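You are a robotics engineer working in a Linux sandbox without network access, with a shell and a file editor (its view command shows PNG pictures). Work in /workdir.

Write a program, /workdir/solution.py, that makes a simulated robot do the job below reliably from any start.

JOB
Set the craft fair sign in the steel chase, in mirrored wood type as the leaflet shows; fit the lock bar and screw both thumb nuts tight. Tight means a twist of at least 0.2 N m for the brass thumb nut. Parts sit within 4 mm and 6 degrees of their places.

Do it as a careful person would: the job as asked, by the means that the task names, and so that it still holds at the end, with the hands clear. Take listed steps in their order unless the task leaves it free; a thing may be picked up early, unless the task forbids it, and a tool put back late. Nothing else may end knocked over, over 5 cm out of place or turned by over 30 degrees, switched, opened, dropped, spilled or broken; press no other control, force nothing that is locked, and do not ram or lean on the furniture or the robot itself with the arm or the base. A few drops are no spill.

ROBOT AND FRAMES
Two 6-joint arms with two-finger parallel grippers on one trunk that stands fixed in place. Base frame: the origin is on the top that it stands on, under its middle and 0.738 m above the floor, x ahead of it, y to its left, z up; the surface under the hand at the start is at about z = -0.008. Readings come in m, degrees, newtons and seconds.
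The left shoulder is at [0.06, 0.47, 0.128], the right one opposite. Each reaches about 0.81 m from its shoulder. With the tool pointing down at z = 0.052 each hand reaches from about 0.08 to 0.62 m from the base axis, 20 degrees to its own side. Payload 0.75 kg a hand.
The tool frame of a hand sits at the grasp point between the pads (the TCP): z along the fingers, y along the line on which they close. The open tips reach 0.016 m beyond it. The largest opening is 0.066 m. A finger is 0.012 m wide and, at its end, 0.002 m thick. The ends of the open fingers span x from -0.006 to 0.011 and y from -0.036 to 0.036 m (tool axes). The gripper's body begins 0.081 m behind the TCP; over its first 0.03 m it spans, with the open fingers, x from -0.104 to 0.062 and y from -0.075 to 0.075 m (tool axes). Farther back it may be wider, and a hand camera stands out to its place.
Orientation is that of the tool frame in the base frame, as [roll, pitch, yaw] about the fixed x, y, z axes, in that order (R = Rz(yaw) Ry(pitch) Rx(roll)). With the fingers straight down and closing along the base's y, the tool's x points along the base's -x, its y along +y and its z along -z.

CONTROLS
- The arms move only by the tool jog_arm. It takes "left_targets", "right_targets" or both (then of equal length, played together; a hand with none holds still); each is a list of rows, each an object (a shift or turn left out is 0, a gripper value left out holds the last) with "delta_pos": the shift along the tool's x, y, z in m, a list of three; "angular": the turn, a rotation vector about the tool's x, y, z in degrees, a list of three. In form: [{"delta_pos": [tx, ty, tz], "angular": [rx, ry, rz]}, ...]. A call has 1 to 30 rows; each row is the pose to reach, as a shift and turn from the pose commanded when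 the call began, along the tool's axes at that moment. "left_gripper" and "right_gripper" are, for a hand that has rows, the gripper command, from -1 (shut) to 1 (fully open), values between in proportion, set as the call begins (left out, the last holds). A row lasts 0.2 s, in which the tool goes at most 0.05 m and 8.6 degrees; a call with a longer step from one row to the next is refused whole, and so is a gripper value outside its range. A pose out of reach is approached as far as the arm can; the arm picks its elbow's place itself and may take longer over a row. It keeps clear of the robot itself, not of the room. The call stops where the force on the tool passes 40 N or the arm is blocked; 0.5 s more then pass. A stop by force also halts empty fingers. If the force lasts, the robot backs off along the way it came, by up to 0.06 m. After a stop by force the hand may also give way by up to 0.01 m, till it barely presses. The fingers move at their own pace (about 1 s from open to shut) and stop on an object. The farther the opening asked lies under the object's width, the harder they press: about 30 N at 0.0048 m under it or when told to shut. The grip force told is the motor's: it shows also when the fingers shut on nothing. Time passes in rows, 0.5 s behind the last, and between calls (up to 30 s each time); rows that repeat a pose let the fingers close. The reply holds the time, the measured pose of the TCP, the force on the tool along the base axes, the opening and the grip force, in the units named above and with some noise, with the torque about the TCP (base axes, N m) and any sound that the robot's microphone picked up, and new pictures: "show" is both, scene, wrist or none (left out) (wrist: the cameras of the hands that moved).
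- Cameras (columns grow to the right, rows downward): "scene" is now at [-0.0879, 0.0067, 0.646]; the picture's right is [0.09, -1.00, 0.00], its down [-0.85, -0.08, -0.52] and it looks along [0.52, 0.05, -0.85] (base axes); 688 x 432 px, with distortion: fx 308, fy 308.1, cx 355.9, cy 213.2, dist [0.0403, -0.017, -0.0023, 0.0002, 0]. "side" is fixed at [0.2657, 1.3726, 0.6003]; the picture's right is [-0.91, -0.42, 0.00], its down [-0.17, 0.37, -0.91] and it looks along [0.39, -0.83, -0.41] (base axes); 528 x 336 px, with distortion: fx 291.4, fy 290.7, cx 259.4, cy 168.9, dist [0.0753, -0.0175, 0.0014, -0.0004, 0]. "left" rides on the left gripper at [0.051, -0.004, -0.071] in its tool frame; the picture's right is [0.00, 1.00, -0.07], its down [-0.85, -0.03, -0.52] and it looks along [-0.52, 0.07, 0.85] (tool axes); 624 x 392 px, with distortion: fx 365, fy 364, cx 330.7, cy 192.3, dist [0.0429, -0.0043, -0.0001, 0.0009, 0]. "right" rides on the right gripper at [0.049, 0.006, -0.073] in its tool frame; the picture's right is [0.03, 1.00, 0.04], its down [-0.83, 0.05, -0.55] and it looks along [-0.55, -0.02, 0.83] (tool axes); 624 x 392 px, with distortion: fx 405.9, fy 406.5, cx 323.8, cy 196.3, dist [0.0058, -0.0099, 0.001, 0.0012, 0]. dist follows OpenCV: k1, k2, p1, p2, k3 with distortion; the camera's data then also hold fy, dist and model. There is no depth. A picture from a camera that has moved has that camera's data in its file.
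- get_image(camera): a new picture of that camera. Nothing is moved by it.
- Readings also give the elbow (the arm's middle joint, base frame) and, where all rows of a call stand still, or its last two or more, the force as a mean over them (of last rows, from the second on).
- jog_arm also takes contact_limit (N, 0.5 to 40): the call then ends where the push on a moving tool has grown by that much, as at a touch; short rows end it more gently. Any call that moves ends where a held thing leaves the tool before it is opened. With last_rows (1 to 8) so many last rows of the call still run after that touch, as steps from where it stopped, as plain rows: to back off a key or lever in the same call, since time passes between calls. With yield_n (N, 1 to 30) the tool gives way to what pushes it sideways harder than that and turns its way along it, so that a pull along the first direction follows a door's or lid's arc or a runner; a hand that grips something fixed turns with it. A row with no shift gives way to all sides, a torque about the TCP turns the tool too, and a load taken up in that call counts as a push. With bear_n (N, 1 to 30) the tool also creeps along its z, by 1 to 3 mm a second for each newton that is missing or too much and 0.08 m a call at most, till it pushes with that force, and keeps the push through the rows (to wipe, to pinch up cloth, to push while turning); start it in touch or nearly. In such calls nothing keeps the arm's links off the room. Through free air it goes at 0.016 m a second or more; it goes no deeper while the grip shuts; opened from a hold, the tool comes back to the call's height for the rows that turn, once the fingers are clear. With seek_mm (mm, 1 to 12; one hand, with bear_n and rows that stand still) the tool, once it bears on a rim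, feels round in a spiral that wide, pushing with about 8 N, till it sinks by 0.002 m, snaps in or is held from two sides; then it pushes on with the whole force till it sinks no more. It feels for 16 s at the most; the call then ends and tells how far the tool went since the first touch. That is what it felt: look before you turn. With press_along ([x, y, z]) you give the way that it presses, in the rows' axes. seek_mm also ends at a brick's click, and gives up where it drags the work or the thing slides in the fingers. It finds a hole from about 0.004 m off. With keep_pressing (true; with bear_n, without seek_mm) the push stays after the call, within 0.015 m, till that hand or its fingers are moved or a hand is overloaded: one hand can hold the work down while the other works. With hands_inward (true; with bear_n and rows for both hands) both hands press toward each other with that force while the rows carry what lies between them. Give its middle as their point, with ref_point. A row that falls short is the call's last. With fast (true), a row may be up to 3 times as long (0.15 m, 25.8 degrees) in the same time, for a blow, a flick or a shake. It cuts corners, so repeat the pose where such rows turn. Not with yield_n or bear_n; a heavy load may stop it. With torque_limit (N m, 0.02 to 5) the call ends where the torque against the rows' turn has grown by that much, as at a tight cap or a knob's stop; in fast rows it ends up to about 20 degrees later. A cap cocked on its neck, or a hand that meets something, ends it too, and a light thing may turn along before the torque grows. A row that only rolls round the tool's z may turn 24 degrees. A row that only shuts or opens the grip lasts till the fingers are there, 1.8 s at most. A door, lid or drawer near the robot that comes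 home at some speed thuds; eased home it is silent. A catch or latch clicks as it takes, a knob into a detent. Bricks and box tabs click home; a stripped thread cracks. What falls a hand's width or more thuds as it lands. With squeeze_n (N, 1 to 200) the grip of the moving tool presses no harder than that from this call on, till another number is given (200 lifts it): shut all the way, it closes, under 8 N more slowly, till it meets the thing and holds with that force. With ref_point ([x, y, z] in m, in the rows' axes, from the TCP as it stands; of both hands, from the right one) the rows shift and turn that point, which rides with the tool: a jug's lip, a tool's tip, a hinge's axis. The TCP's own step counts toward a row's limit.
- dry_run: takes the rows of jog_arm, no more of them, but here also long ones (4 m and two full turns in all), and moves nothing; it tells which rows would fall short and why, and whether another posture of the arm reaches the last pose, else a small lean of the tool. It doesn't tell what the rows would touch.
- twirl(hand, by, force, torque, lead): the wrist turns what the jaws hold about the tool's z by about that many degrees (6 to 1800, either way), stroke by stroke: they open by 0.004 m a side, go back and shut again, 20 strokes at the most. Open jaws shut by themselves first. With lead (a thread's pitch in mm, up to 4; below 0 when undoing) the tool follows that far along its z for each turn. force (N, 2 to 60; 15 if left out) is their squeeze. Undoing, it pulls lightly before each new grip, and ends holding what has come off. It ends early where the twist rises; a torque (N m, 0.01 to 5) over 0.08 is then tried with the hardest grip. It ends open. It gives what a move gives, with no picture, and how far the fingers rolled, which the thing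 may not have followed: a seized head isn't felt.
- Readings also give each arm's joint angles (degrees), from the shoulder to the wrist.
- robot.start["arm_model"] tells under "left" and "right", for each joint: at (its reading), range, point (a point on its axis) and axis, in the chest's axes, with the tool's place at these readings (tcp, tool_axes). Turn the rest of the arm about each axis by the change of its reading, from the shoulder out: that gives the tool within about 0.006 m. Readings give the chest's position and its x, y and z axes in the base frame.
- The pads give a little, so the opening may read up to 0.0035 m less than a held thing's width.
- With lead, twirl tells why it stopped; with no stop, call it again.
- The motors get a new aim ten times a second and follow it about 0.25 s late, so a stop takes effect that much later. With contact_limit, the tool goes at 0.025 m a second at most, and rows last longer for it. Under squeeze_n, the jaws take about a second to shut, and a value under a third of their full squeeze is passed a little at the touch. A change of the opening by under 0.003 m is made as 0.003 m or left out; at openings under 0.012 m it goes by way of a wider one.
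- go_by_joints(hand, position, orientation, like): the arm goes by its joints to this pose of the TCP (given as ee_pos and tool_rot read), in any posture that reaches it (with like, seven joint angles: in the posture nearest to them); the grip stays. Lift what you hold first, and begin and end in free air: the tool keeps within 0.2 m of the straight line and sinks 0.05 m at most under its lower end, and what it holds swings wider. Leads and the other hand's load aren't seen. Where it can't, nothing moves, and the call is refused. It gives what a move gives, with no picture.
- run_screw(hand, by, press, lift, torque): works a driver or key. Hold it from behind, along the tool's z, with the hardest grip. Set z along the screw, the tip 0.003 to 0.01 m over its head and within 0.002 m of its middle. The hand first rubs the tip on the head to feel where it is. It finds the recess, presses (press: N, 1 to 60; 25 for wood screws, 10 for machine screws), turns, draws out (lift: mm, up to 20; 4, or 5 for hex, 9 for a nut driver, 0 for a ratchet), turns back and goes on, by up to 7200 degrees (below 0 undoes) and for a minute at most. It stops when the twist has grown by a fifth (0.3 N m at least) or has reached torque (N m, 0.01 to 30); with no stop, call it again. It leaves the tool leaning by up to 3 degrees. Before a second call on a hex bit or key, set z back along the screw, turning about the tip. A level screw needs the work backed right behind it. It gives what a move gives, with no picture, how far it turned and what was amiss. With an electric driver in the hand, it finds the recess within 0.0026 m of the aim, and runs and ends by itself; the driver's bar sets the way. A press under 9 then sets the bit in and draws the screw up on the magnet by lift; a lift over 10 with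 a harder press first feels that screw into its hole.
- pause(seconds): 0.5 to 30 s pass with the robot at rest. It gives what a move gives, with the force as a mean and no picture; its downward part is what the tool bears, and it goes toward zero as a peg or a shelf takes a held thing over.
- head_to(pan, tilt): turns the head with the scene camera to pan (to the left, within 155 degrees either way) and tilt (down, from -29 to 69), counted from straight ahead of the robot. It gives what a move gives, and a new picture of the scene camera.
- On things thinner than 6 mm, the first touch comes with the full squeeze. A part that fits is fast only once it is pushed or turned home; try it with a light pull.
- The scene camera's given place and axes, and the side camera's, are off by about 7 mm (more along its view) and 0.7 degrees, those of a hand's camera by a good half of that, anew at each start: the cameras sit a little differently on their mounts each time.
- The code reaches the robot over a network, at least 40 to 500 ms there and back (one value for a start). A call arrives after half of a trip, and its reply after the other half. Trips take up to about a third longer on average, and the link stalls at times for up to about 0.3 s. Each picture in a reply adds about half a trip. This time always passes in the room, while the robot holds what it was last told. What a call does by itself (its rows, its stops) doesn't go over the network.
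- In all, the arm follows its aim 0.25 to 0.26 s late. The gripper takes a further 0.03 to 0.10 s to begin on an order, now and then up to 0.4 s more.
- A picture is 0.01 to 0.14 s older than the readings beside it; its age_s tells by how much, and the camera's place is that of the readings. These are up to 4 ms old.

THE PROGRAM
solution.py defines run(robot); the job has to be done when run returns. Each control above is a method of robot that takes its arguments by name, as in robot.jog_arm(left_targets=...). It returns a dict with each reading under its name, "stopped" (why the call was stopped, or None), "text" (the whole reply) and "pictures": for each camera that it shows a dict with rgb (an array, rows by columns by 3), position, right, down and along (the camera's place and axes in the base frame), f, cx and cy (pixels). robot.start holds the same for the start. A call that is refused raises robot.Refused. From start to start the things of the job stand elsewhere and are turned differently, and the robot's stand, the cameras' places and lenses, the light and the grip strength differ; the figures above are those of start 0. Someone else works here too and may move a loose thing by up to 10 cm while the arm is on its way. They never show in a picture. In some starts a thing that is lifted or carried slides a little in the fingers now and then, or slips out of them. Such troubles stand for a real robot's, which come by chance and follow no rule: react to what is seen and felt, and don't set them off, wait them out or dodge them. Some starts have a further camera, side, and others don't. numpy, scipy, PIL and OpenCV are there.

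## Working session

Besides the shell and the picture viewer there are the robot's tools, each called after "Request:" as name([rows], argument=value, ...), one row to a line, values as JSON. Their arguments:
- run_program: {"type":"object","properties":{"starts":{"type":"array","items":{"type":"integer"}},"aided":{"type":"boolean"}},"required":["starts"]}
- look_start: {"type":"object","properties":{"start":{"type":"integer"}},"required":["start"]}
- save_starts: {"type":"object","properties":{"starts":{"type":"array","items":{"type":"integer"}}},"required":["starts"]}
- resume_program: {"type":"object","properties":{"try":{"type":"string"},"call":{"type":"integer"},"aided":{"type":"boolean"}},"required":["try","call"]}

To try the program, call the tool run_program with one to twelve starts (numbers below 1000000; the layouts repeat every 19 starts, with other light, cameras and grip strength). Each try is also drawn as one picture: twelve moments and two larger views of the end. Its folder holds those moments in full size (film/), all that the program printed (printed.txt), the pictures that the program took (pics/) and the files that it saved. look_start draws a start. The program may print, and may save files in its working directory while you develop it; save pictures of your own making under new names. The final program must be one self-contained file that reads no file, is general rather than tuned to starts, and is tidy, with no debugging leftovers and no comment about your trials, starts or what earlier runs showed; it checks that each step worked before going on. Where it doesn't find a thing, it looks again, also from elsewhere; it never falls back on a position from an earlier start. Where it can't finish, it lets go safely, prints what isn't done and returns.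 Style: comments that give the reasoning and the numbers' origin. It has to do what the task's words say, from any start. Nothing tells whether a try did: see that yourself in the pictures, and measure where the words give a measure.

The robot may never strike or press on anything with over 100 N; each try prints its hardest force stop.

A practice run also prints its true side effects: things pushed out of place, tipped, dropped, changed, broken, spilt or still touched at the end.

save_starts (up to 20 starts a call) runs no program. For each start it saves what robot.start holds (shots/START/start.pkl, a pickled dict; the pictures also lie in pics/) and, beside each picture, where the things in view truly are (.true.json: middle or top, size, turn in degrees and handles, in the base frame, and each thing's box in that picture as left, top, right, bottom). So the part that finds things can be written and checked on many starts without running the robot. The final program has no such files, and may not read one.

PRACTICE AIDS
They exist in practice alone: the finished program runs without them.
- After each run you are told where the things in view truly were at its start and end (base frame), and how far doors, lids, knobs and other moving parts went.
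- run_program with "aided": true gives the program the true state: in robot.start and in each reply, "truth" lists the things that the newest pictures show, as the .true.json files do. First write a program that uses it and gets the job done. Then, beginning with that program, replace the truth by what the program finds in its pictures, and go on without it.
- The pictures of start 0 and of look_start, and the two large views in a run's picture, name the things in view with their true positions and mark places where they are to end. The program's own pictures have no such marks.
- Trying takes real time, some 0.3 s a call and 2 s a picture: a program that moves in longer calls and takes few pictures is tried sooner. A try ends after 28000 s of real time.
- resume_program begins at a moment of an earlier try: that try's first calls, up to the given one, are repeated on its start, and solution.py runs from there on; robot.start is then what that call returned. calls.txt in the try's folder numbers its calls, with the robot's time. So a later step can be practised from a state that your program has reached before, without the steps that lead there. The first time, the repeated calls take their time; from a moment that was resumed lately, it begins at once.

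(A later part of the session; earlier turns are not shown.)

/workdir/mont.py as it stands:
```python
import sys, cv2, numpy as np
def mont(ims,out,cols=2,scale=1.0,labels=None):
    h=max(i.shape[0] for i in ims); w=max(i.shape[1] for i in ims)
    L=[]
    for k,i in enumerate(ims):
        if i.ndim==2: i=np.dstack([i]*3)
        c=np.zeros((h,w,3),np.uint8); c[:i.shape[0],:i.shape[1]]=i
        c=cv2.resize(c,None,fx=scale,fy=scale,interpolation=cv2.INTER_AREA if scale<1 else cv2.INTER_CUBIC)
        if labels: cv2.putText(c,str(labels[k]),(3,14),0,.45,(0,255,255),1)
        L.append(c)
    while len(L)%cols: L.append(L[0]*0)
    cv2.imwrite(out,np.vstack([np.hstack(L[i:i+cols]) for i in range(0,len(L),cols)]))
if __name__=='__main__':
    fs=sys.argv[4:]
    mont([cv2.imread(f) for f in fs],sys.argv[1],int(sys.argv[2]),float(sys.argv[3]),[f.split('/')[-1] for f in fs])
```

```bash
cd /workdir && awk '$1>=83 && $1<=145' runs/027_start28/notes.txt | cut -c1-160; echo; awk '$1>=197 && $1<=240' runs/027_start26/notes.txt | cut -c1-160; echo;  awk '$1>=195 && $1<=245' runs/027_start27/notes.txt | cut -c1-300
```

```text
83   chase [ 0.18  0.15 -0.01] 0.67 102
83   placed True [-0.35  0.18 -0.    0.    0.   -0.01]
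83   off 0 [-0.55  0.02 -0.    0.01]
83 move letter I [-110.  418.   11.] 0 left True [-39.  90.   9.] tilt 0 0
87   down [0.75 0.54 0.29]
88   shut -1.1 [-0.16  0.6   0.  ] 33.3
91   held [-0.03 -0.09  2.72  0.15 -0.17  0.08] 0.88
91   chase [0.08 0.11 0.02] 0.83 101
93   low [-2.49 -2.84  1.92]
94   home [-0.55 -0.76 -0.02] [-0.2, -2.2, 8.2]
97   chase [0.08 0.08 0.05] 0.76 119
97   placed True [-0.32 -0.24 -0.    0.    0.    0.04]
97   off 1 [-0.35 -0.06 -0.    0.04] [-0.32 -0.32 -0.    0.01]
97 move letter A [  63. -311.   11.] 0 right True [-39.  69.   9.] tilt 20 20
103   down [ 0.57  0.53 -0.58]
104   shut -1.1 [ 0.96  0.85 -0.38] 33.2
109   held [-0.36  0.16 -1.03 -0.51  1.5  -0.14] 0.84
109   chase [-0.65  0.   -0.09] 0.78 109
114   low [-3.84 -4.56  1.62]
115   home [0.08 0.39 1.71] [6.1, 14.8, 2.1]
118   chase [ 0.3  -0.   -0.11] 0.87 143
118   placed True [ 0.53 -1.01  0.    0.   -0.   -0.17]
118   off 2 [-0.35 -0.06 -0.    0.04] [ 0.1  -1.    0.    0.06]
118 IN THE WAY letter A
118 move letter A [-39.  68.  20.] 0 left False [37. 74.  0.] tilt 0 0
122   chase [-0.12  0.    0.02] 0.93 190
124   down [ 0.26  0.42 -0.59]
125   shut -1.1 [-0.19 -0.29 -0.69] 33.1
128   held [-0.31 -0.29 -1.28  0.67 -0.19  0.14] 0.84
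132   placed True [ 0.57  1.45 -0.    0.    0.    0.11]
132 move letter I [-39.  88.  22.] 6 left True [-39.  90.   9.] tilt 2 5
134   chase [-0.04  0.    0.02] 0.91 196
136   down [0.6  0.52 0.05]
137   shut -0.9 [-0.21  0.78 -0.33] 33.0
138   home [-0.49  0.37 -0.42] [-4.0, 0.7, 5.0]
141   chase [-0.08  0.    0.  ] 0.88 171
141   placed True [-0.28 -0.69 -0.   -0.   -0.   -0.09]
141   off 1 [-0.22 -0.57 -0.    0.28] [-0.19 -0.69 -0.    0.1 ]
141 move letter A [37. 76. 11.] 0 left True [-40.  69.   9.] tilt 0 0
145   down [-0.48  0.11 -0.06]

197   chase [-0.07  0.   -0.07] 0.81 126
197   placed True [-0.43 -0.11  0.    0.   -0.   -0.  ]
197   off 7 [-0.15  0.11 -0.    0.14] [-0.15 -0.08 -0.    0.21] [-0.29 -0.11  0.    0.07]
197 move letter R [  33. -360.   11.] 0 right True [-40. -84.   9.] tilt 0 0
201   down [-0.54 -0.05 -1.23]
202   shut -0.9 [-0.63 -0.26 -1.93] 25.0
205   held [-1.07  0.02 -1.64 -0.04 -0.55  0.04] 0.87
205   chase [0.04 0.   0.08] 0.81 96
207   low [-3.   -3.99  0.96]
208   home [-0.37  1.11  0.74] [-0.7, 1.1, 11.8]
211   chase [ 0.01 -0.   -0.06] 0.82 124
211   placed True [-0.3  -0.61 -0.    0.    0.    0.32]
211   off 8 [-0.27 -0.16 -0.    0.21] [-0.21 -0.33  0.    0.18] [-0.22 -0.61 -0.    0.38]
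211 move letter C [-48. 264.  11.] 0 left True [ -40. -110.    9.] tilt 10 10
216   down [-0.63 -0.28  0.24]
217   shut -0.9 [ 0.08  0.6  -0.29] 24.3
221   held [-1.22 -0.09 -0.04  0.08 -0.65  0.12] 0.79
221   chase [ 0.2  -0.26  0.03] 0.89 93
224   low [-4.81 -0.36  3.05]
225   home [-0.75 -2.27  0.4 ] [-1.6, -0.1, 8.5]
228   chase [ 0. -0.  0.] 0.91 108
228   placed True [-0.38 -2.08 -0.    0.   -0.   -0.87]
228   off 9 [-1.7   0.08  0.    0.03] [-1.76 -0.15 -0.    0.12] [-0.39 -2.08 -0.    0.87]
228 move letter A [-41. -56.  20.] 0 left True [-39. -56.   9.] tilt 0 0
230   chase [-0.08  0.   -0.  ] 0.85 158
232   down [-1.45  0.79  0.11]
234   shut -0.9 [ 0.11  0.59 -2.83] 24.6
235   home [-0.9  -0.61 -1.59] [-2.9, 1.5, 2.3]
238   chase [0.12 0.   0.04] 0.84 130
238   placed True [-0.58 -0.96  0.   -0.   -0.   -0.04]
238   off 7 [-1.76  0.5  -0.    0.26] [-1.9   0.36 -0.    0.42] [-0.74 -0.96  0.    0.08]
238 move letter T [-41.  -8.  20.] 0 left True [-39.  -9.   9.] tilt 0 0
240   chase [-0.1   0.74 -0.01] 0.81 174

195   chase [0.03 0.   0.02] 0.77 132
195   placed True [-0.15 -0.8  -0.    0.    0.    0.04]
195   off 7 [-0.22 -1.04 -0.    0.23] [-0.39 -0.79 -0.    0.33] [-0.32 -0.77 -0.    0.02]
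195 move letter R [ -73. -379.   12.] 0 right True [-15. -78.   9.] tilt 0 0
199   down [-0.3  -0.11  0.16]
200   shut -1.2 [-0.6   0.03  0.07] 33.0
203   held [-1.1   0.18  0.46 -0.75 -0.72 -0.21] 0.89
203   chase [-0.02 -0.6  -0.  ] 0.84 79
205   low [-4.94 -4.23  1.  ]
206   home [-0.35  0.88  1.  ] [-9.2, -13.5, 4.9]
209   chase [-0.09  0.11  0.07] 0.84 128
209   placed True [-0.27 -0.54 -0.   -0.    0.    0.3 ]
209   off 8 [-0.39 -0.79 -0.    0.33] [-0.64 -0.48 -0.    0.2 ] [-0.39 -0.61 -0.    0.23]
209 move letter C [-89. 287.  12.] 0 left True [ -11. -105.    9.] tilt 0 0
214   down [-1.25  0.29 -0.2 ]
216   shut -1.2 [ 0.45  0.51 -0.14] 32.5
219   held [ 0.77 -0.25  0.32  0.71  0.35  1.02] 0.78
219   chase [-0.03  0.02 -0.01] 0.80 56
224   low [-5.45 -0.32  2.26]
225   home [-0.44 -1.73 -0.08] [-0.8, -1.7, 5.0]
228   chase [ 0.02 -0.   -0.01] 0.83 79
228   placed True [-0.07 -1.5  -0.    0.   -0.   -0.19]
228   off 9 [-0.64 -0.48 -0.    0.2 ] [-0.39 -0.61 -0.    0.23] [-0.31 -1.47 -0.    0.18]
234   whole chase [ 0.35  0.16 -0.1 ] 0.80
234 inspected [-0.77 -0.02 -0.    0.12] [-0.98 -0.07 -0.    0.05] [-1.23 -0.24 -0.    0.19] [-1.35 -0.21 -0.    0.68] [-1.5   0.04 -0.    0.36] [-1.6  -0.   -0.    0.29] [-1.77 -0.11 -0.    0.37] [-1.69 -0.12 -0.    0.63] [-0.68 -0.3  -0.    0.7 ] [-0.69 -1.24 -0.    0.1 ]
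234 move letter A [-40.  78.  21.] 0 left True [-39.  78.   9.] tilt 0 0
236   chase [-0.01  0.1   0.06] 0.71 127
238   down [-0.24  1.05 -0.26]
239   shut -1.2 [-0.05  0.84 -0.25] 32.5
240   home [-0.68  0.28 -0.32] [-5.1, 3.1, 7.1]
243   chase [0.31 0.03 0.1 ] 0.72 104
243   placed True [-0.62 -0.53 -0.   -0.   -0.   -0.02]
243   off 2 [-0.67  0.1  -0.    0.11] [-0.64 -0.02 -0.    0.05] [-0.89 -0.41 -0.    0.12]
243 move letter F [-36.  53.  21.] 0 left True [-35.  53.   9.] tilt 0 0
245   chase [-0.05  0.04 -0.  ] 0.72 142
```

```bash
cd /workdir && cat dev/lib.py dev/cmdlog.py; for d in runs/023_* runs/026_* runs/027_*; do echo -n "$(basename $d) "; awk '/move letter C/ && /True/ && !f {f=1; arm=($0 ~ /left/)?"L":"R"} f==1 && /  low/ {printf "%s %s ", arm, $0; f=2} f==2 && /off 9/ {print substr($0,1,100); f=3}' $d/notes.txt; echo; done | grep low
```

```text
import glob,pickle,time,sys,os
sys.path.insert(0,'/workdir')
for _f in sorted(glob.glob('/workdir/src/*.py')): exec(compile(open(_f).read(),_f,'exec'))
from mont import mont
from lay import things
np.set_printoptions(precision=2,suppress=True,linewidth=200)
SIDES={'left':1,'right':-1}
def rpose(r,h): return frame(Rotation.from_euler('xyz',r[h+'_tool_rot'],degrees=True).as_matrix(),1000*np.array(r[h+'_ee_pos']))
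def truth_board(s):
    for k in (s%19,s%19+19,s%19+38):
        b=[t for t in things(k) if 'board' in t['name']]
        if b: b=b[0];return shift(*np.array([*b['centre'][:2],b['foot_top_z'][1]])*1000)@turn(Z,b['yaw']+90)
def oldviews(run,tags=('survey',)):
    st,log=pickle.load(open(f'/workdir/runs/{run}/log.pkl','rb')); out=[];L={}
    for h in SIDES:
        V=[]
        for l in log:
            if l['h']==h and l['r'].get('pictures') and h in l['r']['pictures'] and l['tag'] in set(tags)|{'survey'}:
                v=View(l['r']['pictures'][h],rpose(l['r'],h),1000*l['r'][h+'_width']);v.tag=l['tag'];v.h=h;v.truth=l['r'].get('truth',[]);V.append(v)
        L[h]=Locator(Linkage(SIDES[h])); assert L[h].calibrate([v for v in V if v.tag=='survey'])
        for v in V:
            if v.tag!='survey': v.ok=L[h].locate(v)
        out+=V
    return out,L
def sixfmt(d): return np.round(np.r_[d[:3],d[3:6]/DEGREE],2)
def draw(v,P=(),k=1,gain=1.3,col=(0,0,255),im=None):
    if im is None: im=cv2.resize(np.clip(v.rgb*gain,0,255).astype(np.uint8)[...,::-1],None,fx=k,fy=k,interpolation=cv2.INTER_CUBIC)
    if len(P):
        for u in (v.project(np.array(P,float))+.5)*k:
            if 0<=u[0]<im.shape[1] and 0<=u[1]<im.shape[0]: im[int(u[1]),int(u[0])]=col
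    return im
def crop(v,im,P,r,k=1):
    u=v.project(np.array(P,float))*k; return cv2.getRectSubPix(im,(2*r,2*r),(int(u[0])+.5,int(u[1])+.5))
OLD=[('005_start0',0),('005_start2',2),('005_start5',5),('008_start6',6),('008_start7',7),('008_start10',10),('008_start12',12),('008_start15',15),('008_start16',16)]
def yawof(p): return np.degrees(np.arctan2(p.pose[1,0],p.pose[0,0]))
def cached(run):
    f=f'/workdir/v/views_{run}.pkl'
    if not os.path.exists(f):
        V,L=oldviews(run,('tilted','oblique','close'))
        for v in V: v.__dict__.pop('tint',None)
        pickle.dump((V,L),open(f,'wb'))
    return pickle.load(open(f,'rb'))
def tparts(s,T=None):
    I=inverse(truth_board(s)); b=np.degrees(np.arctan2(I[1,0],I[0,0]))
    return [(t['name'],carry(I,np.array(t['centre'])*1000),t['yaw']+b,t['tilt']) for t in (T or things(s)) if 'yaw' in t]
def six(d): return sixfmt(d)
def note(*a):
    if NOTES: print(*('%.2f'%x if isinstance(x,float) else x for x in a))
NOTES=True
def records(run):
    out=[];f=open(glob.glob(f'/workdir/runs/{run}/rec.pkl')[0],'rb')
    while True:
        try: out.append(pickle.load(f))
        except (EOFError,pickle.UnpicklingError): return out
def decode(r): return {**r,'pictures':{k:{**p,'rgb':cv2.imdecode(p['rgb'],1)} for k,p in r['pictures'].items()}}
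class Halt(BaseException): pass
class Replay:
    class Refused(Exception): pass
    def __init__(s,R,stop): s.R=R;s.n=0;s.stop=stop;s.start=decode(R[0][2])
    def __getattr__(s,name):
        def f(**kw):
            s.n+=1
            if s.n>s.stop or s.n>=len(s.R): raise Halt
            n,k,r=s.R[s.n]
            if n!=name or set(k)!=set(kw): print('diverged at',s.n);raise Halt
            if isinstance(r,str): raise s.Refused(r)
            return decode(r)
        return f
_src=open('/workdir/dev/rec.py').read();exec(_src[_src.index('def restore'):_src.index('run=recorded(run)')])
def replay(run):
    """at(n): the view of picture call n with the program's state before it (.shop, .bench)."""
    d=glob.glob(f'/workdir/runs/{run}')[0];R=records(run)
    def snap(n): return next((r['snap'] for _,_,r in R[n:] if isinstance(r,dict) and r['snap'] and r['snap'][0]),None) or pickle.load(open(d+'/last.pkl','rb'))
    def shop_at(n,k=None):
        shop=Shop(Replay(R,0));shop.rig.reply=R[n][2];restore(shop,snap(k or n));return shop
    def at(n,h=None):
        r=decode(R[n][2]);h=h or list(r['pictures'])[0];i=h=='right';v=View(r['pictures'][h],rpose(r,h),1000*r[h+'_width'])
        v.shop=shop_at(n);v.bench=v.shop.bench;v.arm=v.shop.arms[i];v.ok=v.arm.locator.locate(v);v.tool=v.arm.pose;v.h=h;v.n=n;v.truth=r.get('truth',[]);return v
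    at.calls=[n for n,(_,_,r) in enumerate(R) if n and isinstance(r,dict) and r['pictures']];at.R=R;at.shop=shop_at;at.snap=snap
    return at
# cmdlog.py run first last: commanded and read joints, forces
exec(open('/workdir/dev/lib.py').read())
R=records(sys.argv[1]);a,b=int(sys.argv[2]),int(sys.argv[3])
L={h:Linkage(s) for h,s in SIDES.items()}
C={h:rpose(R[0][2],h) for h in L}
for n,(name,k,r) in enumerate(R):
    if not n or isinstance(r,str): continue
    hs=[]
    if name=='go_by_joints':
        C[k['hand']]=frame(Rotation.from_euler('xyz',k['orientation'],degrees=True).as_matrix(),1000*np.array(k['position']));hs=[k['hand']]
    elif name=='jog_arm':
        for h in L:
            if h+'_targets' in k:
                t=k[h+'_targets'][-1];hs.append(h)
                C[h]=C[h]@frame(spin(np.array(t['angular'])*DEGREE),1000*np.array(t['delta_pos']))
                if r['stopped']: C[h]=rpose(r,h)
    elif 'hand' in k: hs=[k['hand']]
    if a<=n<=b:
        for h in hs:
            P=rpose(r,h);q=L[h].joints(P);c=L[h].joints(C[h]);sag,tr=Linkage.friction(q)
            print(n,h[0],len(k.get(h+'_targets',[])),'t%.1f'%r['time'],'pos',P[:3,3],'cmd-pos',C[h][:3,3]-P[:3,3],'lead/trail',(c-q+sag)/tr,'F',np.array(r[h+'_ft_force']),'w %.1f'%(1000*r[h+'_width']),'STOP' if r['stopped'] else '')
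023_start10 L 273   low [-5.99  0.67  1.14] 277   off 9 [-1.35  0.31  0.    0.13] [-1.53  0.02 -0.    0.29] [-0.5  -1.75 -0.    1.14]
023_start11 L 226   low [-5.78  0.47  0.92] 230   off 9 [-2.28  0.22  0.    0.04] [-2.37  0.   -0.    0.05] [-0.33 -2.33 -0.    0.97]
023_start15 R 299   low [-2.04 -0.84  2.23] 303   off 9 [-0.41 -0.77 -0.    0.02] [-0.18 -0.49  0.    0.39] [-0.21 -0.72 -0.    1.28]
023_start5 L 214   low [-4.27 -0.61  0.85] 218   off 9 [-0.42  0.05 -0.    0.28] [-0.27 -0.52 -0.    0.3 ] [-0.24 -2.17 -0.    0.44]
023_start8 L 236   low [-3.44 -1.02  1.49] 240   off 9 [-0.38 -0.43 -0.    0.13] [-0.15 -0.66 -0.    0.24] [-0.56 -1.81 -0.    0.03]
023_start9 R 226   low [-3.35 -0.73  0.15] 230   off 9 [-0.34 -1.27 -0.    0.1 ] [-0.38 -1.68 -0.    0.33] [-0.33 -1.14 -0.    1.12]
026_start0 L 214   low [-4.9  -0.7   2.51] 218   off 9 [-1.83 -0.02 -0.    0.01] [-1.84 -0.27 -0.    0.04] [-0.59 -2.55 -0.    1.06]
026_start1 R 209   low [-2.24 -0.88  1.58] 213   off 9 [-0.5  -0.72 -0.    0.09] [-0.49 -0.54 -0.    0.62] [-0.46 -0.71 -0.    1.  ]
026_start13 R 206   low [-2.04  0.64  4.82] 210   off 9 [-0.19  0.48 -0.    0.14] [-0.19  0.18 -0.    0.13] [-0.35 -0.29 -0.    0.33]
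026_start17 R 190   low [-2.42 -0.46  2.26] 194   off 9 [-0.47 -0.59 -0.    0.15] [-0.35 -0.41 -0.    0.11] [-0.19 -0.54 -0.    1.14]
026_start18 L 208   low [-4.06 -1.    1.38] 212   off 9 [-1.4   0.07 -0.    0.08] [-1.39 -0.11 -0.    0.01] [-0.37 -2.71 -0.    1.13]
026_start3 R 233   low [-2.25  0.15  2.46] 237   off 9 [-0.63  0.37 -0.    0.2 ] [-0.4   0.13 -0.    0.26] [-0.36 -0.53 -0.    0.57]
026_start4 R 211   low [-3.31 -0.11  0.46] 215   off 9 [-0.5  -0.11 -0.    0.05] [-0.49 -0.38 -0.    0.04] [-0.42 -0.64 -0.    0.57]
027_start19 L 214   low [-5.35 -0.4   1.46] 218   off 9 [-2.29 -0.16 -0.    0.08] [-2.57 -0.35 -0.    0.06] [-0.63 -2.65 -0.    1.07]
027_start20 R 205   low [-2.62 -0.71  1.51] 209   off 9 [-0.54 -0.48 -0.    0.19] [-0.35 -0.74 -0.    0.23] [-0.28 -0.63 -0.    0.73]
027_start21 L 232   low [-3.45  0.18  4.09] 236   off 9 [-1.28  0.35 -0.    0.24] [-1.47  0.14 -0.    0.35] [-0.58 -2.02 -0.    0.52]
027_start22 R 218   low [-2.55 -0.32  2.36] 222   off 9 [-0.15 -1.05 -0.    0.03] [-0.03 -1.27 -0.    0.2 ] [-0.11 -1.43 -0.    1.1 ]
027_start23 R 204   low [-3.01  0.41  2.06] 208   off 9 [-0.67  0.02 -0.    0.02] [-0.45 -0.23 -0.    0.06] [-0.46 -0.46 -0.    0.89]
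027_start24 L 228   low [-4.1  -1.14  1.69] 232   off 9 [-0.27  0.74  0.    0.48] [-0.13 -0.02 -0.    0.57] [-0.23 -1.73 -0.    0.55]
027_start25 R 455   low [-2.42  0.16  2.75] 459   off 9 [-0.2  -0.99 -0.    0.27] [-0.23 -1.2   0.    0.26] [-0.5  -0.99 -0.    0.34]
027_start26 L 224   low [-4.81 -0.36  3.05] 228   off 9 [-1.7   0.08  0.    0.03] [-1.76 -0.15 -0.    0.12] [-0.39 -2.08 -0.    0.87]
027_start27 L 224   low [-5.45 -0.32  2.26] 228   off 9 [-0.64 -0.48 -0.    0.2 ] [-0.39 -0.61 -0.    0.23] [-0.31 -1.47 -0.    0.18]
027_start28 L 263   low [-5.67 -1.45  1.87] 267   off 9 [-0.1  -1.96 -0.    0.34] [-1.79 -0.42 -0.    1.04] [-0.34 -1.71 -0.    0.51]
027_start29 L 251   low [-4.56  0.05  1.58] 255   off 9 [-0.98  0.28 -0.    0.07] [-0.98  0.04 -0.    0.16] [-0.4  -1.9  -0.    0.36]
027_start30 L 208   low [-4.01  0.25  2.15] 212   off 9 [-1.89  0.6  -0.    0.1 ] [-1.87  0.33 -0.    0.2 ] [-0.19 -2.04 -0.    0.7 ]
```

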